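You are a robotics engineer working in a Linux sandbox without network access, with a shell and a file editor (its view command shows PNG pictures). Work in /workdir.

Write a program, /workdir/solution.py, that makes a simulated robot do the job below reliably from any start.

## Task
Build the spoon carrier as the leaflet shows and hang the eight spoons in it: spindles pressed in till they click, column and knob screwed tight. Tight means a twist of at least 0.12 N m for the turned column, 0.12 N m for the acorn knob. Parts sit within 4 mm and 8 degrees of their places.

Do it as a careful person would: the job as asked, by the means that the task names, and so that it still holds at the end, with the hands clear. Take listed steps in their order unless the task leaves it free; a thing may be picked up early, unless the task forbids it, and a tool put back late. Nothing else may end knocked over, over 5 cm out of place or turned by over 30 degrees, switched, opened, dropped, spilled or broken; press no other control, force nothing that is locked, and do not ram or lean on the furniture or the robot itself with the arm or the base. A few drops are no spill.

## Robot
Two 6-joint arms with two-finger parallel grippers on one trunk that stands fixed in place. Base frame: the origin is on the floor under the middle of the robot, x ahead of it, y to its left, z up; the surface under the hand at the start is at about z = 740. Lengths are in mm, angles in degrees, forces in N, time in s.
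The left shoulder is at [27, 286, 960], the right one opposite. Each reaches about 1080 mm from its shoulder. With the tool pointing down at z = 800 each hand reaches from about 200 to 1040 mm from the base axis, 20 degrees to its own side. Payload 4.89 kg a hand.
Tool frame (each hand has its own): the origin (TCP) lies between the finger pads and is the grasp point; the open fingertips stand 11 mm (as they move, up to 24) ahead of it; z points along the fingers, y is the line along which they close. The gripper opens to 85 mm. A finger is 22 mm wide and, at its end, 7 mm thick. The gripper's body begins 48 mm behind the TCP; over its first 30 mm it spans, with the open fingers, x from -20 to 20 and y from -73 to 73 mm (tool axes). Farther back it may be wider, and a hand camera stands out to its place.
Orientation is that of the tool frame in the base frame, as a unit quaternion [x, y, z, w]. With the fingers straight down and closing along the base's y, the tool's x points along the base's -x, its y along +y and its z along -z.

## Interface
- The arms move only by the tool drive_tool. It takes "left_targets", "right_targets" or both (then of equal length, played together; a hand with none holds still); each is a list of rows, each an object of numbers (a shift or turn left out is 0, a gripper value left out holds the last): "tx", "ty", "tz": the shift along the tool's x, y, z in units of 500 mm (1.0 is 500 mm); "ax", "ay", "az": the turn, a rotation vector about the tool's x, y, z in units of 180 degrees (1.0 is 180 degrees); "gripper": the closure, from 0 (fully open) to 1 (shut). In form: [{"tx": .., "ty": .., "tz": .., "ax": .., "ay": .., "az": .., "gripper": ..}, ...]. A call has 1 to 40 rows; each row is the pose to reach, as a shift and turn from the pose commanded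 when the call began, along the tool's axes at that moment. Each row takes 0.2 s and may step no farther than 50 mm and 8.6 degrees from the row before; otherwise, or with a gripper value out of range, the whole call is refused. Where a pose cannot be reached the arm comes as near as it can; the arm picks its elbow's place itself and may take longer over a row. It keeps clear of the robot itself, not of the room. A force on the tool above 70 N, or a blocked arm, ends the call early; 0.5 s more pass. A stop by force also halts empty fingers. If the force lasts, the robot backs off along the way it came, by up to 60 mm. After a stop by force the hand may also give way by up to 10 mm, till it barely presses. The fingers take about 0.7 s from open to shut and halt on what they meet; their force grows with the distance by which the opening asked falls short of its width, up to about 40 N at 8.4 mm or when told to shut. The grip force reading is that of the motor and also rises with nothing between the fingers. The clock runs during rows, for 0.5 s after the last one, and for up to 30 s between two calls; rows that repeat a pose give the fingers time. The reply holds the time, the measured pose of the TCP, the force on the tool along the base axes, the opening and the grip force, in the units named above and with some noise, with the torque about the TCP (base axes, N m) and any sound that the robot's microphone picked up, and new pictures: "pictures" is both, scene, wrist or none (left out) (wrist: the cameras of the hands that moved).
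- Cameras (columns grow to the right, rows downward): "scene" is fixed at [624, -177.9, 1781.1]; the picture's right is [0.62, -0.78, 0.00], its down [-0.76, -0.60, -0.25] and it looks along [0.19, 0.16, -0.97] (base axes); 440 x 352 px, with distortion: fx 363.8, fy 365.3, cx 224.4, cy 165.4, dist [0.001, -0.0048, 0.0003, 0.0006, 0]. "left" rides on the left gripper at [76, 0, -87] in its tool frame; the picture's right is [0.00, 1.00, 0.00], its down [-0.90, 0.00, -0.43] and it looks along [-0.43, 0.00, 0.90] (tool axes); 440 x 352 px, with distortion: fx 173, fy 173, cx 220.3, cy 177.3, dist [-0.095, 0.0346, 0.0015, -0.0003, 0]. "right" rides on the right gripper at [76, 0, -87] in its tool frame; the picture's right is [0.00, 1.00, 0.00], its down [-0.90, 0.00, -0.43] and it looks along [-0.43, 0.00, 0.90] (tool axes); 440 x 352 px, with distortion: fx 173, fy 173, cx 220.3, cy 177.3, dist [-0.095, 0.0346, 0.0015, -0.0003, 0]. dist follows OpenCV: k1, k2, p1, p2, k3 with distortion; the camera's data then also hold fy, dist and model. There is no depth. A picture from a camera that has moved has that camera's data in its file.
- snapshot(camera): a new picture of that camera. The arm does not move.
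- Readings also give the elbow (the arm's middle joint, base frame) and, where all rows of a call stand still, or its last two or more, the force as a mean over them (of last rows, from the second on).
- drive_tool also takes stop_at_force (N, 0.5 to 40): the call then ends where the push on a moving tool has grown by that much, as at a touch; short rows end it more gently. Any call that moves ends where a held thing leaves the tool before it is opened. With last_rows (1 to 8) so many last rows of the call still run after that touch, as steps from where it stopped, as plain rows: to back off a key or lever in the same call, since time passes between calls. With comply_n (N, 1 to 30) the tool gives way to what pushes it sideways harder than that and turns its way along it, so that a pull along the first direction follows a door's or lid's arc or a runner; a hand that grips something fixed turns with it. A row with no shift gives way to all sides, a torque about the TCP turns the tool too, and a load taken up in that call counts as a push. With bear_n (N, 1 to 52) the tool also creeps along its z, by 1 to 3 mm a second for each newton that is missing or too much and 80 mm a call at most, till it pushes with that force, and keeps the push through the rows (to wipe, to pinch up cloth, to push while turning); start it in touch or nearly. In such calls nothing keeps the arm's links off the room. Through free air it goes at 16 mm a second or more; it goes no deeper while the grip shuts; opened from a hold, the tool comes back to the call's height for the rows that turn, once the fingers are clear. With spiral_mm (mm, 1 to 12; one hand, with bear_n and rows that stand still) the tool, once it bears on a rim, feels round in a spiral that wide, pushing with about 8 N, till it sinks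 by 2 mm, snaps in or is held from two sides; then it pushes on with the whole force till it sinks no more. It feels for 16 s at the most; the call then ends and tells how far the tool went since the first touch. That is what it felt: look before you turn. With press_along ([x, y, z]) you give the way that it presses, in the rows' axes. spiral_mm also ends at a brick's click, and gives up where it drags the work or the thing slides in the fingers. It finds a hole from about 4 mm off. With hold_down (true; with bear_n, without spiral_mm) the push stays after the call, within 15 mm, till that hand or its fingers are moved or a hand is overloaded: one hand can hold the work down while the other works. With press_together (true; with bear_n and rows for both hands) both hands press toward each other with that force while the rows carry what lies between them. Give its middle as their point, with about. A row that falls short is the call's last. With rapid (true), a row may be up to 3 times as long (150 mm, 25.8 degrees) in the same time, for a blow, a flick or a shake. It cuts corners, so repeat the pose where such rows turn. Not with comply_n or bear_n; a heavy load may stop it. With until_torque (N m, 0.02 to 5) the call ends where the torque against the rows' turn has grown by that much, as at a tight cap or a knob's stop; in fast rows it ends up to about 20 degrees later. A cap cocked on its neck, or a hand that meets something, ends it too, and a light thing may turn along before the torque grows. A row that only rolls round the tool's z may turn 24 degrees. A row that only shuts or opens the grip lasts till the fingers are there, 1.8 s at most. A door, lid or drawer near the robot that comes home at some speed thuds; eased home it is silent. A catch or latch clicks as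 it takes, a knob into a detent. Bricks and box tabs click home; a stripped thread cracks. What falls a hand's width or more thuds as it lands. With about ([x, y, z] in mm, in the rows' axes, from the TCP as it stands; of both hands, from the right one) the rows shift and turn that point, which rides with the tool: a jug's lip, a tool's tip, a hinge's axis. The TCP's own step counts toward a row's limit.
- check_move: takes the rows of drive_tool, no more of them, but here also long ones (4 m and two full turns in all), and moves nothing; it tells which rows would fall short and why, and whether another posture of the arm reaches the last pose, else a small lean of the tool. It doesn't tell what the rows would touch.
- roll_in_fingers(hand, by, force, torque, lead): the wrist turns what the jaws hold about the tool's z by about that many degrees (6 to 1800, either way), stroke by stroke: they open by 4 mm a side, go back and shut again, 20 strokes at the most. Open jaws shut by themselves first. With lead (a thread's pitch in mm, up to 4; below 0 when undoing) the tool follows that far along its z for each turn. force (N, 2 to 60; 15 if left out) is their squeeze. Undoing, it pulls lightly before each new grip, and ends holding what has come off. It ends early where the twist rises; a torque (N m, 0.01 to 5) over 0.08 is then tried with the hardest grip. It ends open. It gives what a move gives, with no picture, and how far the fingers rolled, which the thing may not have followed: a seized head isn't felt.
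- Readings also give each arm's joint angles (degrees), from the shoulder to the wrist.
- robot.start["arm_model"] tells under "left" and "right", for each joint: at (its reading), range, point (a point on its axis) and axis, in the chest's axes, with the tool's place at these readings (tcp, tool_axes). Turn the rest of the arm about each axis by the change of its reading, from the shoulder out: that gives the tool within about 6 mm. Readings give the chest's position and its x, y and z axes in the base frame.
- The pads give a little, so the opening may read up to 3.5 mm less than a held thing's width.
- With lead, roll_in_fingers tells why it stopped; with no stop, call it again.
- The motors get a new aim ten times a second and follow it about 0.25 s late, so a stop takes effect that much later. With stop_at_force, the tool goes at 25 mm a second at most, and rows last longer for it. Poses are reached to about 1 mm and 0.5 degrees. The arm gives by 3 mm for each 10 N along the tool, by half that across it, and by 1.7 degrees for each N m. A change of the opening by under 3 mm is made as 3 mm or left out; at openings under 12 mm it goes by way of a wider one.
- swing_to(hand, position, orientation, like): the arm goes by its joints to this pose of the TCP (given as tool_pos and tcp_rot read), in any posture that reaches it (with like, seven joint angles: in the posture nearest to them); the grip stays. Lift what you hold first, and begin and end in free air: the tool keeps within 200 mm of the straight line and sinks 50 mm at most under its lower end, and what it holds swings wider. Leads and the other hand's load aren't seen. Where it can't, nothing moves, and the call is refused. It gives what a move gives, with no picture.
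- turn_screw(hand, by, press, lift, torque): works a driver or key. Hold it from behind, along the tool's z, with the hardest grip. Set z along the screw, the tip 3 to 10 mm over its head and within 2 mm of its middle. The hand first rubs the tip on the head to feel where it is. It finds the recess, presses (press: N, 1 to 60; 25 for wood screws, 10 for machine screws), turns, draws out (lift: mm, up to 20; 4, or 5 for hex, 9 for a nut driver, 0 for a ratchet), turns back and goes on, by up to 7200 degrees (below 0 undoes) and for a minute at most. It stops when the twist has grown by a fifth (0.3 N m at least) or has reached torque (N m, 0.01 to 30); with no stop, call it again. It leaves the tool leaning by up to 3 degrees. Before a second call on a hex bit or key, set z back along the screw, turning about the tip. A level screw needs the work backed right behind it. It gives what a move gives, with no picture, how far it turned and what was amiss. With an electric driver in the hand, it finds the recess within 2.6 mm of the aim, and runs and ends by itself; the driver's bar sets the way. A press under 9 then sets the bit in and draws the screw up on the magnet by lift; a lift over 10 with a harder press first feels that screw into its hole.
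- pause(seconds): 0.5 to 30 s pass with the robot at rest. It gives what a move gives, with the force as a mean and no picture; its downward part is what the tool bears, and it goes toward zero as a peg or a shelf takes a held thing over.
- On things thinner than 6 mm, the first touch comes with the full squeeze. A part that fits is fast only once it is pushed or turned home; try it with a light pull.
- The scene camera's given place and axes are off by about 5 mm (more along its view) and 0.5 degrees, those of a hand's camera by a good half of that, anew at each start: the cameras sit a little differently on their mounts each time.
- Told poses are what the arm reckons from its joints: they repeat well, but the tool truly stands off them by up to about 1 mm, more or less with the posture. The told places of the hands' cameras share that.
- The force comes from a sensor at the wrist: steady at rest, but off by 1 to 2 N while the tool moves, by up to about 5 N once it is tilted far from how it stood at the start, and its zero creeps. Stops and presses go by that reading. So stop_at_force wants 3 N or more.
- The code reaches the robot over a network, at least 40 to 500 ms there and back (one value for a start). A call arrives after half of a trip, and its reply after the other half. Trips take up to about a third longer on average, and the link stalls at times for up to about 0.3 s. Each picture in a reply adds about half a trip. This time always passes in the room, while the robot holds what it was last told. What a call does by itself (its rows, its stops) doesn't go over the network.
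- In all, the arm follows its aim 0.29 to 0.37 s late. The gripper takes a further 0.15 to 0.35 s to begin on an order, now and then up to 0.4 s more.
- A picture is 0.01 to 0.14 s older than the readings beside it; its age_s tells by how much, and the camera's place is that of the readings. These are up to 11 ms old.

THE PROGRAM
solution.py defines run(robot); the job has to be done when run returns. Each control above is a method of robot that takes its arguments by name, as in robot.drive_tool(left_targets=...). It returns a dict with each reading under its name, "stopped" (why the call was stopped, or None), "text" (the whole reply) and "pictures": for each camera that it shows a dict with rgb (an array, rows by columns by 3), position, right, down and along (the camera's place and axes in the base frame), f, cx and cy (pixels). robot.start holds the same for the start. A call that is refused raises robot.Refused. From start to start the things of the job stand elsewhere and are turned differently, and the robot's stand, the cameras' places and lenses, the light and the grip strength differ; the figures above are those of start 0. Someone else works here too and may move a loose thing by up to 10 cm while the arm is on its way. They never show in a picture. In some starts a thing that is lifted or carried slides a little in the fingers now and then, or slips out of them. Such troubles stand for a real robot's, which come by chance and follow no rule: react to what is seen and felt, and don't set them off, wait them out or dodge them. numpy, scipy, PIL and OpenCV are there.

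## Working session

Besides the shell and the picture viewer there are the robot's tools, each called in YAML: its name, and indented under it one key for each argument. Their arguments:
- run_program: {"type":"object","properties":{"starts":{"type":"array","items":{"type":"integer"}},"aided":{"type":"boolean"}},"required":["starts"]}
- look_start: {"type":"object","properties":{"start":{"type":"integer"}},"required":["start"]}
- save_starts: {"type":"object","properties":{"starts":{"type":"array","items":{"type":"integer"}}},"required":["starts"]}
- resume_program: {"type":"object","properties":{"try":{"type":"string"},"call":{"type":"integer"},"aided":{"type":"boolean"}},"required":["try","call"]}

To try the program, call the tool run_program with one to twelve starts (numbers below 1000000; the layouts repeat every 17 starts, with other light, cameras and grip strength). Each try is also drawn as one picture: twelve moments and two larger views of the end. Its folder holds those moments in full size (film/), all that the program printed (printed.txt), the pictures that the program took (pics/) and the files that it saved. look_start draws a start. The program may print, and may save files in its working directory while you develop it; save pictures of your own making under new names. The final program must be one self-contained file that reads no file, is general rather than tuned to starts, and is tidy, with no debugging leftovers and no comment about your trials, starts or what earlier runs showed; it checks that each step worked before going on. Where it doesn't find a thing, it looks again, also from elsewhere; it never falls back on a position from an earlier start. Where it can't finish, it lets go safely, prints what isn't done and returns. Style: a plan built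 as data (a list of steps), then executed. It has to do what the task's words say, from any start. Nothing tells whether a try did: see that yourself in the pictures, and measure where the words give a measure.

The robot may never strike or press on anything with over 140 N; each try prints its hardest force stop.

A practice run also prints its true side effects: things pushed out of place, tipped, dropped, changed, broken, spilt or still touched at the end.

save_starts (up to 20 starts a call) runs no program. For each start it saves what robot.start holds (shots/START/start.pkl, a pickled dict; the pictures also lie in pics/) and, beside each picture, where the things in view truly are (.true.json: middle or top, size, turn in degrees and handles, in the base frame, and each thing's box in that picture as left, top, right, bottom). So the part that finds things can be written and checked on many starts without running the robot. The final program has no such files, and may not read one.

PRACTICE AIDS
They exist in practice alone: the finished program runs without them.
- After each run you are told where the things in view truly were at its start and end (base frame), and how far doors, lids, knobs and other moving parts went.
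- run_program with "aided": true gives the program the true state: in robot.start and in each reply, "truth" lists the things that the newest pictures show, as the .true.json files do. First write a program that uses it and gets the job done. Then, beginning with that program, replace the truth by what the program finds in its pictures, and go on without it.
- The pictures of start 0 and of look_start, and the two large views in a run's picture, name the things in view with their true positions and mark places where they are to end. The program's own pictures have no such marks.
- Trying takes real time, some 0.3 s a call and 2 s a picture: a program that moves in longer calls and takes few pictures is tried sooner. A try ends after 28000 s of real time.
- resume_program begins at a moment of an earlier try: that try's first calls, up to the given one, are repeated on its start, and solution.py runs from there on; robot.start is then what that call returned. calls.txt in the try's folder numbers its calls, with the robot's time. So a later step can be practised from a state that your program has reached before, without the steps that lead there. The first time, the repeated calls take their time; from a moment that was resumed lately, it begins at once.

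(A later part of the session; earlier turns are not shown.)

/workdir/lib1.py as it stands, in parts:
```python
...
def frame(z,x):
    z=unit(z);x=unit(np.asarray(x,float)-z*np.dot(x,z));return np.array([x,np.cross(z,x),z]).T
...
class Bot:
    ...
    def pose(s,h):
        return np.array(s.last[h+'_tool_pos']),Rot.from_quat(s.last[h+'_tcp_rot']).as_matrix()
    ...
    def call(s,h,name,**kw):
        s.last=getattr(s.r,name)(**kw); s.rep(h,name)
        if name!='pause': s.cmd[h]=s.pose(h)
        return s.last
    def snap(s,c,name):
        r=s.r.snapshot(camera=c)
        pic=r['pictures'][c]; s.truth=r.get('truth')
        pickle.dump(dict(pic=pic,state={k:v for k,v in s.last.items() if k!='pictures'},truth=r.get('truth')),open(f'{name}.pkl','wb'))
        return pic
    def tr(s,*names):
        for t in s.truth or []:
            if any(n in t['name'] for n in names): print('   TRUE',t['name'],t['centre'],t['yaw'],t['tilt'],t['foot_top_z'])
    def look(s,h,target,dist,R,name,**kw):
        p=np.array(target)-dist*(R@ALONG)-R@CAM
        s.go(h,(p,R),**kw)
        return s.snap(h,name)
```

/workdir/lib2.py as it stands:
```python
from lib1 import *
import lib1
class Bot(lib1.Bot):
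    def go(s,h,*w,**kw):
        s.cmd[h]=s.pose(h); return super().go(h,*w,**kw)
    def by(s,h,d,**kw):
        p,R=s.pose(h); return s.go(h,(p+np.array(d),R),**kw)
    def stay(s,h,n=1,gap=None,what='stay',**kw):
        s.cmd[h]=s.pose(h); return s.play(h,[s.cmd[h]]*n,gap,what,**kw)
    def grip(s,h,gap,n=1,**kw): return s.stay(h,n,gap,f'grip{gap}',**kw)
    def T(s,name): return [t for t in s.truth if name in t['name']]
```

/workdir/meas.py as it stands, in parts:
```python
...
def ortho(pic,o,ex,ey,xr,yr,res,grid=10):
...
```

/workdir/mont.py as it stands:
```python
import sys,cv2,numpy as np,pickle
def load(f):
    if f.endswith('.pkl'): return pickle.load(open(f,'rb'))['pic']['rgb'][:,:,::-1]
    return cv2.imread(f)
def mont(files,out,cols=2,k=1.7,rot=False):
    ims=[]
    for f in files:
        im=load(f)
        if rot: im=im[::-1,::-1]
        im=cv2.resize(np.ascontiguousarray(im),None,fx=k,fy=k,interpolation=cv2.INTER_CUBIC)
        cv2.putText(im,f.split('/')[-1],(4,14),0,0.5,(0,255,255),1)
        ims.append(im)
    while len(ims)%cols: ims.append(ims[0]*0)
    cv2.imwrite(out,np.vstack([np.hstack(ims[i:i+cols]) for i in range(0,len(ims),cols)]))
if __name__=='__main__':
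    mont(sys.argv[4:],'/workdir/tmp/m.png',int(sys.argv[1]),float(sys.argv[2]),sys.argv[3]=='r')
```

```bash
cd /workdir; sed 's/stopped in row/sir/; s/ T \[[^]]*\]//' runs/018_start4/printed.txt | cut -c1-130 | grep -v -E "grip16| go .*gap (15.8|22|20)" | head -n 60
```

```text
   TRUE slotted wheel [696.0, -7.0, 865.0] -104.0 0 [854.0, 876.0]
   TRUE turned spindle [672.0, -40.0, 890.0] -37.0 0 [855.0, 924.0]
   TRUE turned spindle [656.0, -14.0, 890.0] -83.0 0 [855.0, 924.0]
   TRUE turned spindle [663.0, 17.0, 890.0] -142.0 0 [855.0, 924.0]
 369.7 l grip0 [671.7 -41.4 947.2] err [-0.1 -0.6  1.5] F [-1.2, -0.5, 3.2] gap 0.0 24.2   
 373.5 l grip0 [671.3 -42.1 946.4] err [-0.4 -1.   3.1] F [-1.3, -2.0, 5.6] gap 0.0 24.2   
 377.8 l grip0 [671.5 -39.5 940.6] err [ 0.  -0.1  0.1] F [-0.3, -0.2, 0.1] gap 6.1 31.7   
 381.8 l grip0 [671.5 -41.  941.7] err [0. 0. 0.] F [-0.5, 0.4, 0.3] gap 6.1 32.0   
 385.8 l grip0 [671.2 -40.7 940.5] err [-0.3  0.3 -1.2] F [-0.6, -0.2, 0.0] gap 6.1 32.2   
 389.7 l grip0 [671.2 -40.7 940.5] err [ 0.   0.  -0.1] F [-0.8, -0.2, 0.1] gap 6.1 32.2   
 393.5 l grip0 [670.8 -41.3 939.6] err [-0.1 -0.1  0.5] F [-0.4, 0.1, 1.8] gap 6.1 31.6   
 397.5 l grip0 [670.9 -41.6 939.2] err [-0.3 -0.4  0.2] F [-1.7, -0.6, 4.7] gap 6.1 32.1   
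   TRUE slotted wheel [697.0, -7.0, 865.0] -105.0 0 [854.0, 876.0]
 408.1 l grip0 [956.  346.1 810.8] err [0. 0. 0.] F [-0.1, 0.3, 0.3] gap 12.2 33.5   
 409.7 l go [955.8 346.3 890.8] err [-0.2  0.2  0. ] F [-0.3, 1.0, -0.2] gap 12.2 34.0   
 413.8 l go [724.4 -29.4 935.7] err [-1.1  0.3  0.7] F [-0.3, 0.2, -0.4] gap 12.2 33.7   
   TRUE slotted wheel [697.0, -7.0, 865.0] -105.0 0 [854.0, 876.0]
 416.2 l go [725.7 -29.6 919.2] err [ 0.2  0.1 10.2] F [0.2, 0.1, 1.8] gap 12.2 34.6 sir 8 (left hand): TOUCH  
 417.6 l grip20 [725.5 -29.6 919. ] err [-0.2  0.  -0.2] F [-0.1, 0.2, 0.0] gap 20.2 0.1   
 421.6 l grip0 [729.6 -32.6 944.1] err [-0.1 -0.3  1.2] F [-0.6, -0.3, 0.1] gap 6.1 32.1   
 423.5 l bear24 [731.4 -34.2 938.7] err [ 1.8 -1.6 -5.4] F [2.7, -1.2, 22.6] gap 6.1 31.9   {'heard': 'snap'}
 424.5 l go [730.9 -33.4 939.1] err [ -0.5   0.8 -10.4] F [0.8, -1.4, 4.5] gap 6.1 31.9   
   TRUE slotted wheel [696.0, -7.0, 865.0] -105.0 0 [854.0, 876.0]
 434.3 l grip0 [951.3 308.2 810.9] err [0.1 0.1 0.1] F [-0.3, 0.0, 0.2] gap 12.2 33.8   
 435.8 l go [951.4 309.  891.4] err [0.1 0.8 0.5] F [-0.2, 0.3, -0.8] gap 12.2 34.0   
 439.6 l go [731.3  -1.8 934.9] err [-1.5  0.6 -0.1] F [-0.2, 0.5, 0.3] gap 12.2 33.8   
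   TRUE slotted wheel [696.0, -7.0, 865.0] -105.0 0 [854.0, 876.0]
 441.9 l go [732.9  -2.3 919.7] err [ 0.1  0.1 10.7] F [-0.1, 0.2, 1.5] gap 12.2 33.9 sir 8 (left hand): TOUCH  
 443.3 l grip20 [732.9  -2.3 919.8] err [0.  0.  0.1] F [-0.5, 0.5, 0.2] gap 20.2 0.1   
 447.3 l grip0 [737.5  -2.1 957.2] err [ 0.   0.  -0.1] F [-0.3, 0.2, -0.1] gap 0.0 26.6   
 449.2 l bear24 [740.1  -2.1 946. ] err [  2.6   0.  -11.2] F [3.7, 1.0, 21.7] gap 0.0 23.6   {'heard': 'snap'}
 451.2 l bear50 [741.4  -2.2 945.5] err [ 1.3 -0.1 -0.5] F [3.6, 2.5, 49.5] gap 0.0 23.8   
 452.1 l go [740.5  -1.3 946.2] err [ -0.9   0.9 -21.8] F [4.3, 0.9, 11.7] gap 0.0 23.5   
   TRUE slotted wheel [696.0, -7.0, 865.0] -103.0 0 [854.0, 876.0]
 462.6 l grip0 [945.6 271.  811. ] err [0. 0. 0.] F [-0.3, 0.3, 0.5] gap 12.2 34.0   
 464.1 l go [945.6 270.9 891.1] err [ 0.  -0.1  0.1] F [-0.5, 0.5, -0.3] gap 12.2 34.0   
 468.5 l go [718.6  21.9 935.2] err [ 1.  -0.9  0.2] F [-0.5, 0.6, 0.2] gap 12.2 34.1   
   TRUE slotted wheel [696.0, -7.0, 865.0] -103.0 0 [854.0, 876.0]
 470.8 l go [718.   22.6 919.8] err [ 0.4 -0.2 10.8] F [-0.2, -0.1, 1.5] gap 12.2 34.1 sir 8 (left hand): TOUCH  
 472.6 l grip20 [718.   22.7 919.8] err [0.  0.1 0. ] F [-0.1, -0.1, 0.1] gap 20.2 0.2   
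 476.4 l grip0 [717.4  28.2 957.3] err [0. 0. 0.] F [-0.5, -0.1, 0.2] gap 0.0 26.9   
 478.3 l bear24 [719.5  30.4 945.9] err [  2.1   2.2 -11.4] F [2.1, 4.3, 21.6] gap 0.0 26.6   {'heard': 'snap'}
 479.3 l go [718.5  29.6 946.6] err [ -1.   -0.8 -10.1] F [0.7, 1.3, 5.4] gap 0.0 26.6   
   TRUE slotted wheel [696.0, -7.0, 865.0] -106.0 0 [854.0, 876.0]
 490.1 l grip0 [941.3 232.8 811.2] err [0. 0. 0.] F [0.3, 0.2, 0.2] gap 12.2 33.9   
 491.6 l go [941.6 232.8 891.1] err [ 0.3  0.  -0.1] F [-0.2, 0.1, -0.7] gap 12.2 34.0   
 496.4 l go [689.9  40.7 935.5] err [-1.   1.1  0.5] F [-0.4, -0.5, -0.1] gap 12.2 34.0   
   TRUE slotted wheel [696.0, -7.0, 865.0] -106.0 0 [854.0, 876.0]
 498.7 l go [690.8  40.  919.2] err [-0.1  0.4 10.2] F [-0.9, -0.9, 0.5] gap 12.2 33.3 sir 8 (left hand): TOUCH  
 500.1 l grip20 [690.7  39.9 919.3] err [-0.1 -0.1  0.1] F [-0.8, -0.2, 0.3] gap 20.2 0.1   
 503.9 l grip0 [691.7  34.6 947.5] err [0.  0.2 2.7] F [-0.5, -0.2, 5.6] gap 0.0 23.9   
 505.8 l bear24 [692.3  35.7 945.8] err [ 0.6  1.1 -1.7] F [-1.4, 5.0, 24.3] gap 0.0 23.5   {'heard': 'snap'}
 506.8 l go [691.7  35.5 946.2] err [ -0.6  -0.2 -10.4] F [-0.6, 1.5, 4.4] gap 0.0 23.8   
   TRUE round foot [696.0, -7.0, 766.0] -180.0 0 [740.0, 792.0]
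   TRUE slotted wheel [696.0, -8.0, 865.0] -106.0 0 [854.0, 876.0]
   TRUE turned spindle [671.0, -40.0, 890.0] -39.0 0 [855.0, 924.0]
   TRUE turned spindle [656.0, -13.0, 890.0] -85.0 0 [855.0, 924.0]
   TRUE turned spindle [664.0, 18.0, 890.0] -144.0 0 [855.0, 924.0]
```

```bash
cd /workdir; tail -n 1 runs/018_start4/calls.txt; cat > solution.py <<'E'
import sys,os
sys.path.insert(0,'/workdir')
from lib2 import *
def run(robot):
    b=Bot(robot)
    L,R='left','right'
    F=np.array([696.2,-7.4,0.]); W=np.array([674,215,0.])
    b.go(R,[560,-420,1050])
    G=DOWN
    b.look(L,W+750*Z,200,Rz(0)@Ry(10)@DOWN,'w0',gap=44); b.tr('small')
    b.go(L,(W+800*Z,G),W+(752+23.7)*Z,step=20); b.snap(L,'w1'); b.grip(L,0)
    b.by(L,[0,0,230]); b.snap(L,'w2'); b.tr('small')
    y=b.T('small')[0]['yaw']; c=np.array(b.T('small')[0]['centre'])-b.pose(L)[0]
    G=Rz((-106-y+22.5)%45-22.5)@G
    b.go(L,(F+1005*Z,G)); b.snap(L,'w3'); b.tr('small','slotted')
    b.go(L,F+965*Z,step=8,stop_at_force=4);  b.snap(L,'w4'); b.tr('small','slotted')
    b.go(L,F+940*Z,step=3,stop_at_force=4);  b.snap(L,'w5'); b.tr('small','slotted')
    b.stay(L,6,bear_n=10); b.snap(L,'w6'); b.tr('small','slotted')
    b.by(L,[0,0,4],hold=0); b.grip(L,44); b.by(L,[0,0,60]); b.snap(L,'w7'); b.tr('small','slotted')
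    b.go(L,[620,250,1050])
    K=np.array([748,-257,753.])
    b.look(R,K,170,Rz(0)@Ry(25)@DOWN,'k0')
    b.look(R,K,150,Rz(-60)@Ry(15)@DOWN,'k1'); b.tr('knob')
E
```

```text
270 513.1 s snapshot
```

resume_program:
  try: "runs/018_start4"
  call: 270
  aided: true

```text
start 4: the program ran to its end; ended at 544 s after 25 calls; force stops 0; side effects: none; picture: runs/019_start4/film.png
truly, at the start (base frame, mm): round foot middle [697.0, -8.0, 766.0], turned -163.0 degrees; slotted wheel middle [724.0, 386.0, 751.0], turned -108.0 degrees; small wheel middle [674.0, 215.0, 751.0], turned -1.0 degrees; boxwood spoon middle [881.0, 4.0, 829.0], turned -102.0 degrees; boxwood spoon middle [869.0, -51.0, 829.0], turned -102.0 degrees; boxwood spoon middle [857.0, -106.0, 829.0], turned -102.0 degrees; boxwood spoon middle [845.0, -160.0, 829.0], turned -102.0 degrees; boxwood spoon middle [936.0, -8.0, 829.0], turned -102.0 degrees; boxwood spoon middle [924.0, -63.0, 829.0], turned -102.0 degrees; boxwood spoon middle [912.0, -118.0, 829.0], turned -102.0 degrees; boxwood spoon middle [899.0, -172.0, 829.0], turned -102.0 degrees; turned column middle [775.0, 176.0, 755.0], turned 37.0 degrees; acorn knob middle [748.0, -257.0, 753.0], turned 16.0 degrees; turned spindle middle [919.0, 351.0, 781.0], turned -97.0 degrees; turned spindle middle [914.0, 313.0, 781.0], turned -97.0 degrees; turned spindle middle [909.0, 276.0, 781.0], turned -97.0 degrees
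truly, at the end (base frame, mm): slotted wheel middle [696.0, -8.0, 865.0], turned -106.0 degrees; small wheel middle [696.0, -7.0, 927.0], turned -16.0 degrees; boxwood spoon middle [881.0, 4.0, 829.0], turned -102.0 degrees; boxwood spoon middle [869.0, -51.0, 829.0], turned -102.0 degrees; boxwood spoon middle [857.0, -106.0, 829.0], turned -102.0 degrees; boxwood spoon middle [845.0, -160.0, 829.0], turned -102.0 degrees; boxwood spoon middle [936.0, -8.0, 829.0], turned -102.0 degrees; boxwood spoon middle [924.0, -63.0, 829.0], turned -102.0 degrees; boxwood spoon middle [912.0, -118.0, 829.0], turned -102.0 degrees; turned column middle [696.0, -7.0, 865.0], turned 135.0 degrees; acorn knob middle [748.0, -257.0, 753.0], turned 16.0 degrees; turned spindle middle [670.0, -40.0, 890.0], turned -40.0 degrees; turned spindle middle [655.0, -12.0, 890.0], turned -85.0 degrees; turned spindle middle [664.0, 18.0, 890.0], turned -144.0 degrees; turned spindle middle [900.0, 246.0, 762.0], turned -135.0 degrees; turned spindle middle [692.0, 33.0, 890.0], turned 173.0 degrees
 0.2, 0.0] T [-0.03, 0.03, -0.02] gap 85.3 0.1   
 516.7 l go [678.2 214.9 843.7] err [-2.2 -0.1 -0.2] F [-0.7, -0.1, 0.2] T [0.02, -0.12, 0.01] gap 43.9 0.1   
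   TRUE small wheel [674.0, 215.0, 751.0] -1.0 0 [740.0, 762.0]
 518.8 l go [674.5 215.1 775.6] err [ 0.5  0.1 -0.1] F [0.0, 0.1, 0.1] T [-0.02, 0.0, 0.01] gap 43.9 0.1   
 520.3 l grip0 [674.5 215.1 775.6] err [0. 0. 0.] F [0.1, -0.2, 0.7] T [0.06, 0.04, 0.03] gap 29.9 33.5   
 522.5 l go [ 673.7  214.9 1005.7] err [-0.8 -0.2  0.1] F [0.2, 0.2, -0.5] T [-0.02, 0.02, 0.0] gap 29.9 33.3   
   TRUE small wheel [673.0, 215.0, 981.0] -1.0 0 [970.0, 992.0]
 524.7 l go [ 695.7   -8.1 1004.6] err [-0.5 -0.7 -0.4] F [0.3, 0.1, -0.7] T [-0.02, 0.05, 0.0] gap 29.9 33.2   
   TRUE slotted wheel [696.0, -8.0, 865.0] -105.0 0 [854.0, 876.0]
   TRUE small wheel [696.0, -8.0, 980.0] -16.0 1 [968.0, 992.0]
 527.4 l go [696.   -7.1 964.6] err [-0.2  0.3 -0.4] F [-0.4, -0.4, 0.1] T [0.0, -0.11, 0.02] gap 29.9 34.2   
   TRUE slotted wheel [696.0, -8.0, 865.0] -105.0 0 [854.0, 876.0]
   TRUE small wheel [696.0, -7.0, 940.0] -16.0 1 [928.0, 952.0]
 529.6 l go [696.2  -7.7 952. ] err [ 0.  -0.3 12. ] F [0.0, -0.4, 1.3] T [-0.04, -0.06, 0.03] gap 29.9 34.1 stopped in row 7 (left hand): TOUCH  
   TRUE slotted wheel [696.0, -8.0, 865.0] -106.0 0 [854.0, 877.0]
   TRUE small wheel [696.0, -7.0, 927.0] -16.0 0 [916.0, 939.0]
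 531.7 l stay [696.3  -7.4 951.9] err [ 0.1  0.3 -0.1] F [0.1, -0.3, 9.6] T [-0.16, -0.02, 0.01] gap 29.9 34.0   
   TRUE slotted wheel [696.0, -8.0, 865.0] -106.0 0 [854.0, 876.0]
   TRUE small wheel [696.0, -7.0, 927.0] -16.0 0 [916.0, 938.0]
 532.7 l go [696.4  -7.6 952. ] err [ 0.1 -0.2 -3.9] F [0.3, 0.3, 2.2] T [-0.18, -0.05, 0.01] gap 29.9 33.4   
 534.1 l grip44 [696.5  -7.3 950.6] err [ 0.1  0.3 -1.4] F [-0.1, 0.5, 0.1] T [-0.08, -0.02, 0.01] gap 43.9 0.0   
 535.4 l go [ 695.7   -7.  1010.2] err [-0.8  0.3 -0.4] F [0.0, 0.0, -0.3] T [0.0, -0.01, 0.0] gap 43.9 0.1   
   TRUE slotted wheel [696.0, -8.0, 865.0] -106.0 0 [854.0, 876.0]
   TRUE small wheel [696.0, -7.0, 927.0] -16.0 0 [916.0, 938.0]
 537.9 l go [ 619.7  250.1 1049.4] err [-0.3  0.1 -0.6] F [-0.4, -0.4, 0.0] T [0.06, -0.07, 0.01] gap 43.9 0.0   
 540.7 r go [ 778.5 -256.9  811.8] err [-0.2  0.1 -0.3] F [-0.5, 0.1, 0.6] T [-0.05, -0.1, 0.05] gap 85.3 0.0   
 543.4 r go [ 760.2 -278.2  797.1] err [ 0.4 -0.7  0.3] F [0.1, -0.2, 0.5] T [-0.02, 0.01, -0.01] gap 85.3 0.1   
   TRUE acorn knob [748.0, -257.0, 753.0] 16.0 90 [740.0, 767.0]
```

```bash
cd /workdir; python3 mont.py 3 1.35 n runs/019_start4/{w0,w1,w3,w7,k0,k1}.pkl; python3 - <<'E'
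from meas import *
ims=[]
for n in ('k0','k1'):
    p=lp(f'runs/019_start4/{n}.pkl')
    ims.append(ortho(p,[748,-257,753.3],Rz(16)[:,0],Rz(16)[:,1],(-32,32),(-30,30),0.1,5))
a=np.hstack(ims);m=cv2.imread('tmp/m.png');a=np.pad(a,((0,0),(0,m.shape[1]-a.shape[1]),(0,0)));cv2.imwrite('tmp/m.png',np.vstack([m,a]))
E
```

```text
(no output)
```

View /workdir/tmp/m.png

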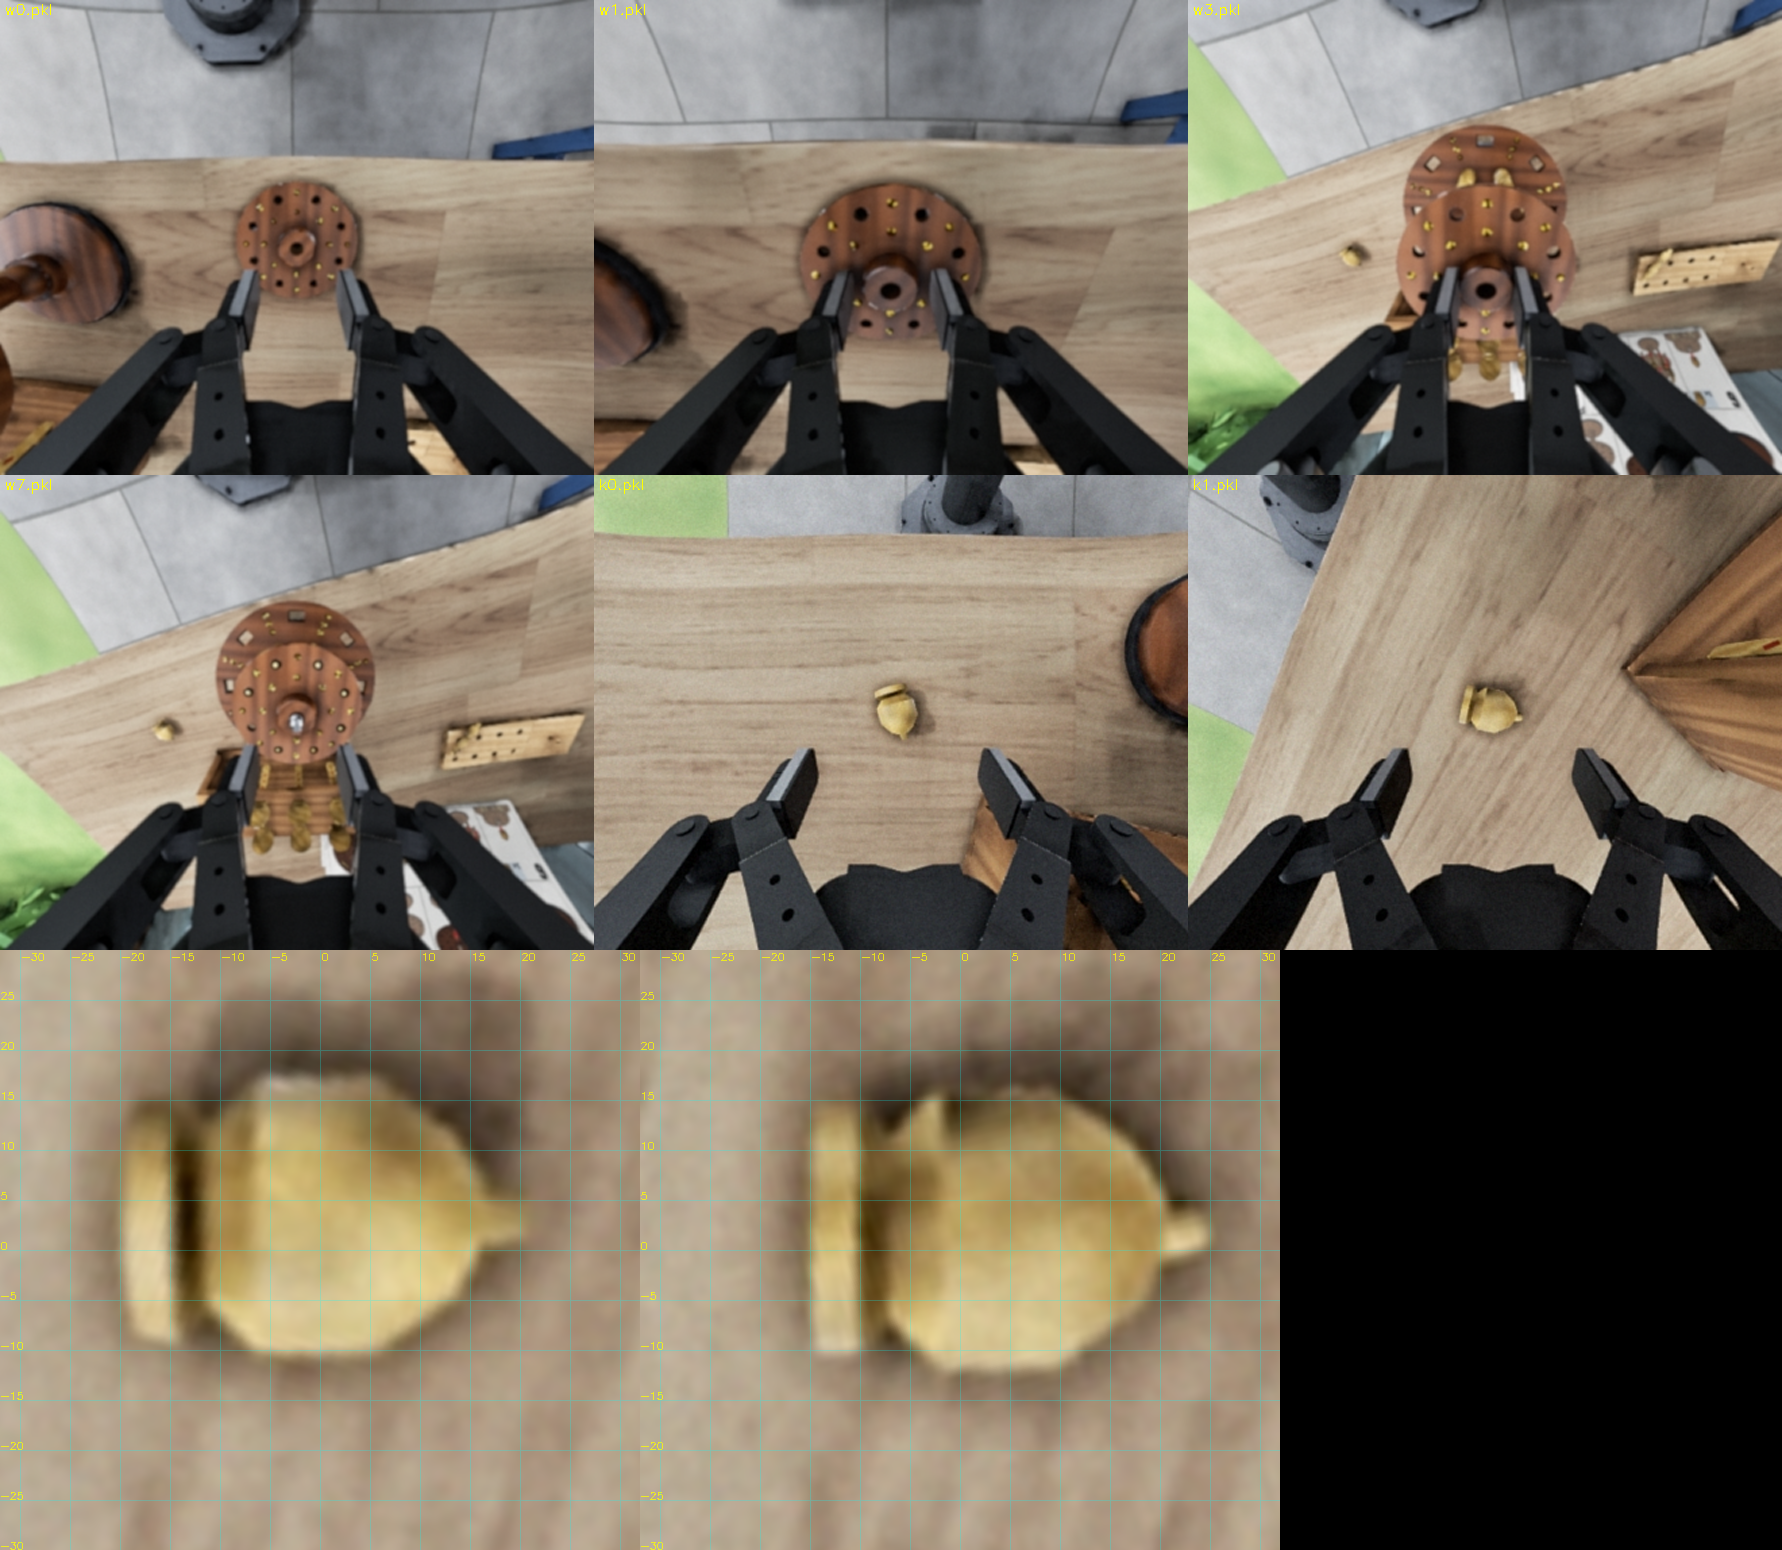

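```bash
cd /workdir; tail -n 1 runs/019_start4/calls.txt; cat > solution.py <<'E'
import sys,os
sys.path.insert(0,'/workdir')
from lib2 import *
def run(robot):
    b=Bot(robot)
    L,R='left','right'
    F=np.array([696.2,-7.4,0.]); K=np.array([748,-257,753.3]); a=Rz(16)[:,0]
    t=np.radians(18); G=frame(-np.cos(t)*Z-np.sin(t)*a,-a)
    P=K-1*a-15*G[:,2]
    b.go(R,(P+60*Z,G),gap=45); b.go(R,P,step=15); b.snap(R,'k2'); b.grip(R,0); b.by(R,[0,0,100]); b.snap(R,'k3'); b.tr('knob')
    h=Rz(60)[:,0]
    G2=frame(-np.sin(t)*Z+np.cos(t)*h,-Z)
    T=lambda base:F+(base+18)*Z-15*G2[:,2]
    b.go(R,[660,-200,1000],(T(1000)-80*h,G2),T(990),T(958)); b.snap(R,'k4'); b.tr('knob')
    b.go(R,T(930),step=3,stop_at_force=4); b.snap(R,'k5'); b.tr('knob')
    b.grip(R,45); b.by(R,[0,0,60]); b.snap(R,'k6'); b.tr('knob')
    G=Rz(-130)@DOWN
    b.go(R,(F+1020*Z-40*h,Rz(60)@Ry(-30)@DOWN),(F+1020*Z,G)); print(b.last['right_joint angles']); b.snap(R,'k7'); b.tr('knob')
    z=b.T('knob')[0]['foot_top_z'][0]
    b.go(R,F+(z+9+23.6)*Z,step=20); b.grip(R,0)
    for i in range(3):
        r=b.call(R,'roll_in_fingers',hand=R,by=720,lead=1.25,torque=0.2,force=25); print(r['right_joint angles'])
        b.snap(R,f'k8{i}'); b.tr('knob','wheel','column','foot')
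        if r['stopped']: break
E
```

```text
295 543.4 s snapshot
```

resume_program:
  try: "runs/019_start4"
  call: 295
  aided: true

```text
start 4: the program ran to its end; ended at 745 s after 24 calls; force stops 0; side effects: none; picture: runs/020_start4/film.png
truly, at the start (base frame, mm): round foot middle [697.0, -8.0, 766.0], turned -163.0 degrees; slotted wheel middle [724.0, 386.0, 751.0], turned -108.0 degrees; small wheel middle [674.0, 215.0, 751.0], turned -1.0 degrees; boxwood spoon middle [881.0, 4.0, 829.0], turned -102.0 degrees; boxwood spoon middle [869.0, -51.0, 829.0], turned -102.0 degrees; boxwood spoon middle [857.0, -106.0, 829.0], turned -102.0 degrees; boxwood spoon middle [845.0, -160.0, 829.0], turned -102.0 degrees; boxwood spoon middle [936.0, -8.0, 829.0], turned -102.0 degrees; boxwood spoon middle [924.0, -63.0, 829.0], turned -102.0 degrees; boxwood spoon middle [912.0, -118.0, 829.0], turned -102.0 degrees; boxwood spoon middle [899.0, -172.0, 829.0], turned -102.0 degrees; turned column middle [775.0, 176.0, 755.0], turned 37.0 degrees; acorn knob middle [748.0, -257.0, 753.0], turned 16.0 degrees; turned spindle middle [919.0, 351.0, 781.0], turned -97.0 degrees; turned spindle middle [914.0, 313.0, 781.0], turned -97.0 degrees; turned spindle middle [909.0, 276.0, 781.0], turned -97.0 degrees
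truly, at the end (base frame, mm): slotted wheel middle [696.0, -7.0, 865.0], turned -106.0 degrees; small wheel middle [696.0, -7.0, 927.0], turned -16.0 degrees; boxwood spoon middle [881.0, 4.0, 829.0], turned -102.0 degrees; boxwood spoon middle [869.0, -51.0, 829.0], turned -102.0 degrees; boxwood spoon middle [857.0, -106.0, 829.0], turned -102.0 degrees; boxwood spoon middle [845.0, -160.0, 829.0], turned -102.0 degrees; boxwood spoon middle [936.0, -8.0, 829.0], turned -102.0 degrees; boxwood spoon middle [924.0, -63.0, 829.0], turned -102.0 degrees; boxwood spoon middle [912.0, -118.0, 829.0], turned -102.0 degrees; turned column middle [696.0, -7.0, 865.0], turned 136.0 degrees; acorn knob middle [696.0, -7.0, 958.0], turned -117.0 degrees; turned spindle middle [671.0, -40.0, 890.0], turned -39.0 degrees; turned spindle middle [655.0, -12.0, 890.0], turned -85.0 degrees; turned spindle middle [664.0, 18.0, 890.0], turned -144.0 degrees; turned spindle middle [900.0, 246.0, 762.0], turned -135.0 degrees; turned spindle middle [728.0, -33.0, 890.0], turned -149.0 degrees
.0, 985.0]
 560.9 r grip45 [690.1 -19.6 969.3] err [ 0.7 -0.7  0. ] F [0.5, 0.6, -0.6] T [0.03, -0.06, -0.02] gap 44.6 0.0   
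 562.3 r go [ 690.   -19.7 1029.3] err [-0.1 -0.1  0. ] F [0.5, 0.8, -1.1] T [0.07, -0.1, -0.04] gap 44.6 0.0   
   TRUE acorn knob [696.0, -7.0, 966.0] -120.0 0 [947.0, 985.0]
 567.2 r go [ 686.9  -23.6 1019.9] err [-0.1 -0.2 -0.1] F [0.1, 0.0, -0.3] T [0.0, 0.01, 0.01] gap 44.6 0.0   
 570.6 r go [ 695.8   -7.4 1020.2] err [-0.4 -0.   0.2] F [0.1, -0.2, 0.1] T [0.04, -0.01, -0.03] gap 44.6 0.0   
[22.8, 37.1, 0.0, 58.2, 95.1, 90.0, 152.8]
   TRUE acorn knob [696.0, -7.0, 966.0] -120.0 0 [947.0, 985.0]
 572.3 r go [696.5  -7.3 979.2] err [ 0.3  0.1 -0.4] F [-0.2, -0.2, 0.7] T [0.01, -0.03, 0.02] gap 44.3 0.1   
 574.3 r grip0 [696.5  -7.3 979.3] err [0.  0.  0.1] F [-0.1, -0.4, 0.9] T [0.08, 0.0, -0.01] gap 26.3 33.8   
 628.3 r roll_in_fingers [696.8  -7.  977.1] err [ 0.3  0.3 -2.1] F [0.0, -1.0, 0.6] T [0.15, -0.01, -0.02] gap 40.3 0.1   {'fingers rolled': 720.0, 'strokes': 5}
[22.7, 38.0, 0.0, 63.2, 101.3, 89.6, 152.6]
   TRUE round foot [696.0, -7.0, 766.0] -180.0 0 [740.0, 792.0]
   TRUE slotted wheel [696.0, -8.0, 865.0] -106.0 0 [854.0, 876.0]
   TRUE small wheel [696.0, -7.0, 927.0] -16.0 0 [916.0, 938.0]
   TRUE turned column [696.0, -7.0, 865.0] 135.0 0 [776.0, 953.0]
   TRUE acorn knob [696.0, -7.0, 963.0] -116.0 0 [944.0, 982.0]
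 682.1 r roll_in_fingers [696.5  -6.3 975.4] err [-0.3  0.7 -1.7] F [0.2, -0.1, 0.4] T [0.01, 0.02, 0.02] gap 39.2 0.0   {'fingers rolled': 720.0, 'strokes': 5}
[22.9, 37.7, 0.0, 64.0, 102.6, 90.2, 152.5]
   TRUE round foot [696.0, -7.0, 766.0] -180.0 0 [740.0, 792.0]
   TRUE slotted wheel [696.0, -7.0, 865.0] -107.0 0 [854.0, 876.0]
   TRUE small wheel [696.0, -7.0, 927.0] -17.0 0 [916.0, 938.0]
   TRUE turned column [696.0, -7.0, 865.0] 135.0 0 [776.0, 953.0]
   TRUE acorn knob [696.0, -7.0, 961.0] -115.0 0 [942.0, 980.0]
 745.0 r roll_in_fingers [696.1  -6.7 972.8] err [-0.4 -0.4 -2.6] F [0.3, -0.4, 0.2] T [0.04, 0.05, -0.01] gap 39.2 0.0 the twist at the wrist rose to the torque asked for  {'fingers rolled': 664.0, 'strokes': 6}
[22.9, 37.7, 0.0, 64.5, 103.1, 90.3, 94.4]
   TRUE round foot [696.0, -7.0, 766.0] -180.0 0 [740.0, 792.0]
   TRUE slotted wheel [696.0, -7.0, 865.0] -106.0 0 [854.0, 876.0]
   TRUE small wheel [696.0, -7.0, 927.0] -16.0 0 [916.0, 938.0]
   TRUE turned column [696.0, -7.0, 865.0] 136.0 0 [776.0, 953.0]
   TRUE acorn knob [696.0, -7.0, 958.0] -117.0 0 [939.0, 977.0]
```

```bash
cd /workdir; tail -n 1 runs/020_start4/calls.txt; cat > solution.py <<'E'
import sys,os
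sys.path.insert(0,'/workdir')
from lib2 import *
def run(robot):
    b=Bot(robot)
    L,R='left','right'
    F=np.array([696.2,-7.4,0.])
    b.by(R,[0,0,50])
    def sp():
        for t in b.T('spoon'):
            if t['centre'][2]>831 or t['tilt']: print('  SP',t['centre'],t['yaw'],t['tilt'],t['foot_top_z'])
    yaw=-106
    for k,(S,t,al) in enumerate([((857,-106,0),0,299),((924,-63,0),25,254),((845,-160.5,0),0,344)]):
        S=np.array(S,float);G=Rz(-12)@Ry(-t)@DOWN; off=-12*G[:,2]
        b.go(R,[720,-150,1030],(S+940*Z+off,G),gap=44); b.snap(R,f'a{k}')
        b.go(R,S+872*Z+off,step=20); b.grip(R,0); b.snap(R,f'b{k}'); sp()
        b.by(R,[0,0,130],step=25); b.snap(R,f'c{k}'); sp()
        al+=(yaw-al+22.5)%45-22.5
        H=F+72*Rz(al)[:,0];G=Rz(al-180)@Ry(-t)@DOWN; off=-12*G[:,2]
        b.go(R,(F+140*Rz(al)[:,0]+1010*Z+off,G),H+1000*Z+off,H+982*Z+off); b.snap(R,f'd{k}'); sp()
        b.go(R,H+960*Z+off,step=3,stop_at_force=3)
        if b.last['stopped']: b.snap(R,f'x{k}');sp();return
        b.go(R,H+896*Z+off,step=15); b.go(R,H+880*Z+off,step=3,stop_at_force=3); b.snap(R,f'e{k}'); sp()
        b.grip(R,42); b.by(R,[0,0,100]); b.snap(R,f'f{k}'); sp(); b.tr('slot')
    b.look(R,F+880*Z,220,Rz(40)@Ry(-25)@DOWN,'v')
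E
```

```text
319 745.1 s snapshot
```

resume_program:
  try: "runs/020_start4"
  call: 319
  aided: true

```text
start 4: the program ran to its end; ended at 827 s after 52 calls; force stops 0; side effects: none; picture: runs/021_start4/film.png
truly, at the start (base frame, mm): round foot middle [697.0, -8.0, 766.0], turned -163.0 degrees; slotted wheel middle [724.0, 386.0, 751.0], turned -108.0 degrees; small wheel middle [674.0, 215.0, 751.0], turned -1.0 degrees; boxwood spoon middle [881.0, 4.0, 829.0], turned -102.0 degrees; boxwood spoon middle [869.0, -51.0, 829.0], turned -102.0 degrees; boxwood spoon middle [857.0, -106.0, 829.0], turned -102.0 degrees; boxwood spoon middle [845.0, -160.0, 829.0], turned -102.0 degrees; boxwood spoon middle [936.0, -8.0, 829.0], turned -102.0 degrees; boxwood spoon middle [924.0, -63.0, 829.0], turned -102.0 degrees; boxwood spoon middle [912.0, -118.0, 829.0], turned -102.0 degrees; boxwood spoon middle [899.0, -172.0, 829.0], turned -102.0 degrees; turned column middle [775.0, 176.0, 755.0], turned 37.0 degrees; acorn knob middle [748.0, -257.0, 753.0], turned 16.0 degrees; turned spindle middle [919.0, 351.0, 781.0], turned -97.0 degrees; turned spindle middle [914.0, 313.0, 781.0], turned -97.0 degrees; turned spindle middle [909.0, 276.0, 781.0], turned -97.0 degrees
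truly, at the end (base frame, mm): round foot middle [696.0, -8.0, 766.0], turned -180.0 degrees; slotted wheel middle [696.0, -8.0, 865.0], turned -106.0 degrees; small wheel middle [696.0, -7.0, 927.0], turned -16.0 degrees; boxwood spoon middle [881.0, 4.0, 829.0], turned -102.0 degrees; boxwood spoon middle [869.0, -51.0, 829.0], turned -102.0 degrees; boxwood spoon middle [731.0, -70.0, 843.0], turned 29.0 degrees; boxwood spoon middle [765.0, -28.0, 843.0], turned 74.0 degrees; boxwood spoon middle [936.0, -8.0, 829.0], turned -102.0 degrees; boxwood spoon middle [677.0, -76.0, 843.0], turned -16.0 degrees; boxwood spoon middle [912.0, -118.0, 829.0], turned -102.0 degrees; boxwood spoon middle [899.0, -172.0, 829.0], turned -102.0 degrees; turned column middle [696.0, -8.0, 865.0], turned 136.0 degrees; acorn knob middle [696.0, -8.0, 958.0], turned -96.0 degrees; turned spindle middle [671.0, -40.0, 890.0], turned -40.0 degrees; turned spindle middle [656.0, -12.0, 890.0], turned -85.0 degrees; turned spindle middle [664.0, 18.0, 890.0], turned -144.0 degrees
.3 -81.  896.7] err [0. 0. 0.] F [0.1, -0.1, 0.4] T [-0.03, 0.02, 0.0] gap 42.5 0.1   
 796.2 r go [675.5 -81.3 997.3] err [ 0.2 -0.3  0.6] F [0.6, -0.6, -0.7] T [0.11, 0.04, 0.02] gap 42.5 0.1   
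  SP [731.0, -70.0, 843.0] 28.0 0 [778.0, 909.0]
  SP [677.0, -76.0, 843.0] -16.0 0 [778.0, 909.0]
   TRUE slotted wheel [696.0, -8.0, 865.0] -106.0 0 [854.0, 876.0]
 800.0 r go [ 844.9 -160.5  951.5] err [-0.1  0.  -0.5] F [0.1, -0.7, 0.3] T [0.09, 0.03, 0.01] gap 45.4 0.1   
 801.9 r go [ 844.7 -160.   883.8] err [-0.3  0.5 -0.2] F [0.3, -0.8, 0.4] T [0.1, 0.04, 0.01] gap 45.4 0.0   
 804.1 r grip0 [ 844.7 -160.   884. ] err [0.  0.  0.2] F [0.0, -0.8, 0.7] T [0.08, -0.01, 0.02] gap 31.0 33.1   
  SP [731.0, -70.0, 843.0] 28.0 0 [778.0, 909.0]
  SP [677.0, -76.0, 843.0] -16.0 0 [778.0, 909.0]
 806.4 r go [ 845.1 -160.  1013.8] err [ 0.4  0.  -0.2] F [0.0, -0.3, 0.9] T [0.05, -0.01, -0.02] gap 31.0 33.6   
  SP [731.0, -70.0, 843.0] 28.0 0 [778.0, 909.0]
  SP [845.0, -161.0, 959.0] -102.0 0 [894.0, 1024.0]
  SP [677.0, -76.0, 843.0] -16.0 0 [778.0, 909.0]
 811.3 r go [ 831.7  -61.8 1022.2] err [-0.9 -0.9  1.3] F [0.3, -0.9, 0.3] T [0.13, 0.03, -0.02] gap 31.0 34.1   
 813.4 r go [765.  -28.1 995.1] err [-0.4 -0.9  1.1] F [0.2, -0.9, 0.5] T [0.12, 0.03, 0.01] gap 31.0 34.1   
  SP [731.0, -70.0, 843.0] 28.0 0 [778.0, 909.0]
  SP [764.0, -28.0, 940.0] 74.0 0 [875.0, 1005.0]
  SP [677.0, -76.0, 843.0] -16.0 0 [778.0, 909.0]
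 816.1 r go [765.2 -27.5 972. ] err [-0.2 -0.3  0. ] F [-0.3, -0.2, 0.6] T [0.04, -0.02, 0.0] gap 31.0 33.7   
 818.1 r go [765.4 -27.6 907.9] err [-0.  -0.4 -0.1] F [0.2, -0.7, 0.2] T [0.1, 0.04, 0.01] gap 31.0 34.2   
 819.9 r go [765.5 -27.3 897.1] err [ 0.1 -0.1  5.1] F [0.1, -0.4, 1.5] T [0.1, 0.07, 0.01] gap 31.0 34.1 stopped in row 6 (right hand): TOUCH  
  SP [730.0, -70.0, 843.0] 29.0 1 [777.0, 908.0]
  SP [765.0, -28.0, 842.0] 74.0 0 [777.0, 908.0]
  SP [676.0, -76.0, 844.0] -16.0 1 [778.0, 909.0]
 821.4 r grip42 [765.5 -27.4 897.1] err [ 0.  -0.1  0. ] F [0.1, -0.6, 0.8] T [0.09, 0.01, 0.0] gap 42.5 0.1   
 823.0 r go [765.4 -26.5 997.4] err [-0.1  0.9  0.3] F [-0.2, -0.5, -0.1] T [0.07, -0.02, 0.0] gap 42.5 0.1   
  SP [731.0, -70.0, 843.0] 29.0 0 [778.0, 909.0]
  SP [765.0, -28.0, 843.0] 74.0 0 [778.0, 909.0]
  SP [677.0, -76.0, 843.0] -16.0 0 [778.0, 909.0]
   TRUE slotted wheel [696.0, -8.0, 865.0] -106.0 0 [854.0, 876.0]
 827.2 r go [647.1 -49.1 973.9] err [-0.  -0.5  0.6] F [0.6, -0.9, -0.4] T [0.13, 0.04, 0.03] gap 42.5 0.0
```

```bash
cd /workdir; sed 's/stopped in row/sir/; s/ T \[[^]]*\]//' runs/021_start4/printed.txt | cut -c1-130 | head -n 34;  python3 mont.py 3 1.35 n runs/021_start4/{a0,c0,d0,f0,c1,d1}.pkl
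```

```text
 747.2 r go [ 696.    -7.3 1029.5] err [-0.1 -0.2  0.4] F [0.1, -0.9, 0.1] gap 40.3 0.2   
 750.6 r go [ 856.5 -105.5  951. ] err [-0.5  0.5 -1. ] F [0.0, -0.9, 0.5] gap 44.3 0.1   
 752.4 r go [ 857.5 -106.   884.3] err [0.5 0.  0.3] F [0.2, -0.7, 0.6] gap 44.3 0.0   
 754.6 r grip0 [ 857.5 -106.   884.5] err [0.  0.  0.2] F [0.0, -1.0, 0.8] gap 31.0 33.8   
 756.9 r go [ 857.2 -106.1 1014.1] err [-0.3 -0.1 -0.4] F [0.0, -0.6, 0.0] gap 31.0 33.6   
  SP [857.0, -106.0, 959.0] -102.0 0 [894.0, 1024.0]
 762.0 r go [731.2 -70.4 994.6] err [ 0.1 -0.   0.6] F [0.0, -0.8, 0.2] gap 31.0 33.8   
  SP [731.0, -71.0, 939.0] 29.0 0 [874.0, 1005.0]
 764.7 r go [731.3 -70.2 972.5] err [0.2 0.2 0.5] F [0.2, -0.3, 0.8] gap 31.0 34.2   
 766.7 r go [730.6 -70.7 907.6] err [-0.5 -0.3 -0.4] F [-0.1, 0.4, 0.5] gap 31.0 34.3   
 768.5 r go [731.1 -70.2 898. ] err [-0.   0.2  6. ] F [-0.3, 0.4, 1.0] gap 31.0 33.4 sir 6 (right hand): TOUCH  
  SP [731.0, -70.0, 843.0] 29.0 1 [777.0, 908.0]
 770.0 r grip42 [731.4 -70.7 898.3] err [ 0.3 -0.5  0.3] F [-0.1, -0.6, 0.8] gap 42.5 0.0   
 771.5 r go [731.6 -70.6 998.2] err [ 0.2  0.1 -0.1] F [0.2, -0.6, 0.0] gap 42.5 0.1   
  SP [731.0, -70.0, 843.0] 29.0 0 [778.0, 909.0]
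   TRUE slotted wheel [696.0, -8.0, 865.0] -106.0 0 [854.0, 876.0]
 776.4 r go [918.8 -61.8 950. ] err [-0.2  0.1 -0.9] F [0.1, -0.9, 0.3] gap 45.4 0.2   
 778.2 r go [919.1 -61.8 883.7] err [0.1 0.1 0.8] F [1.1, -0.5, 1.2] gap 45.4 0.1   
 780.5 r grip0 [919.1 -61.8 883.8] err [0.  0.  0.1] F [0.8, -0.9, 0.7] gap 31.0 33.8   
 782.7 r go [ 918.9  -61.8 1013.1] err [-0.2  0.  -0.7] F [0.1, -0.7, -0.5] gap 31.0 33.8   
  SP [924.0, -63.0, 959.0] -102.0 0 [894.0, 1024.0]
 786.6 r go [675.8 -81.9 992.4] err [ 0.8 -0.4 -0.5] F [0.2, -0.2, -0.3] gap 31.0 33.5   
  SP [731.0, -70.0, 843.0] 29.0 0 [778.0, 909.0]
  SP [676.0, -77.0, 938.0] -17.0 1 [873.0, 1003.0]
 789.3 r go [674.5 -81.5 971. ] err [-0.5 -0.   0.1] F [0.3, 0.1, -0.1] gap 31.0 34.0   
 791.2 r go [675.  -81.4 906.9] err [0.  0.1 0. ] F [0.5, -0.1, 0.4] gap 31.0 33.8   
 793.1 r go [675.3 -81.  896.7] err [0.3 0.5 5.8] F [0.6, 0.2, 1.4] gap 31.0 34.0 sir 7 (right hand): TOUCH  
  SP [731.0, -70.0, 843.0] 28.0 1 [777.0, 908.0]
  SP [676.0, -76.0, 842.0] -17.0 1 [777.0, 908.0]
 794.6 r grip42 [675.3 -81.  896.7] err [0. 0. 0.] F [0.1, -0.1, 0.4] gap 42.5 0.1   
 796.2 r go [675.5 -81.3 997.3] err [ 0.2 -0.3  0.6] F [0.6, -0.6, -0.7] gap 42.5 0.1   
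  SP [731.0, -70.0, 843.0] 28.0 0 [778.0, 909.0]
  SP [677.0, -76.0, 843.0] -16.0 0 [778.0, 909.0]
   TRUE slotted wheel [696.0, -8.0, 865.0] -106.0 0 [854.0, 876.0]
```

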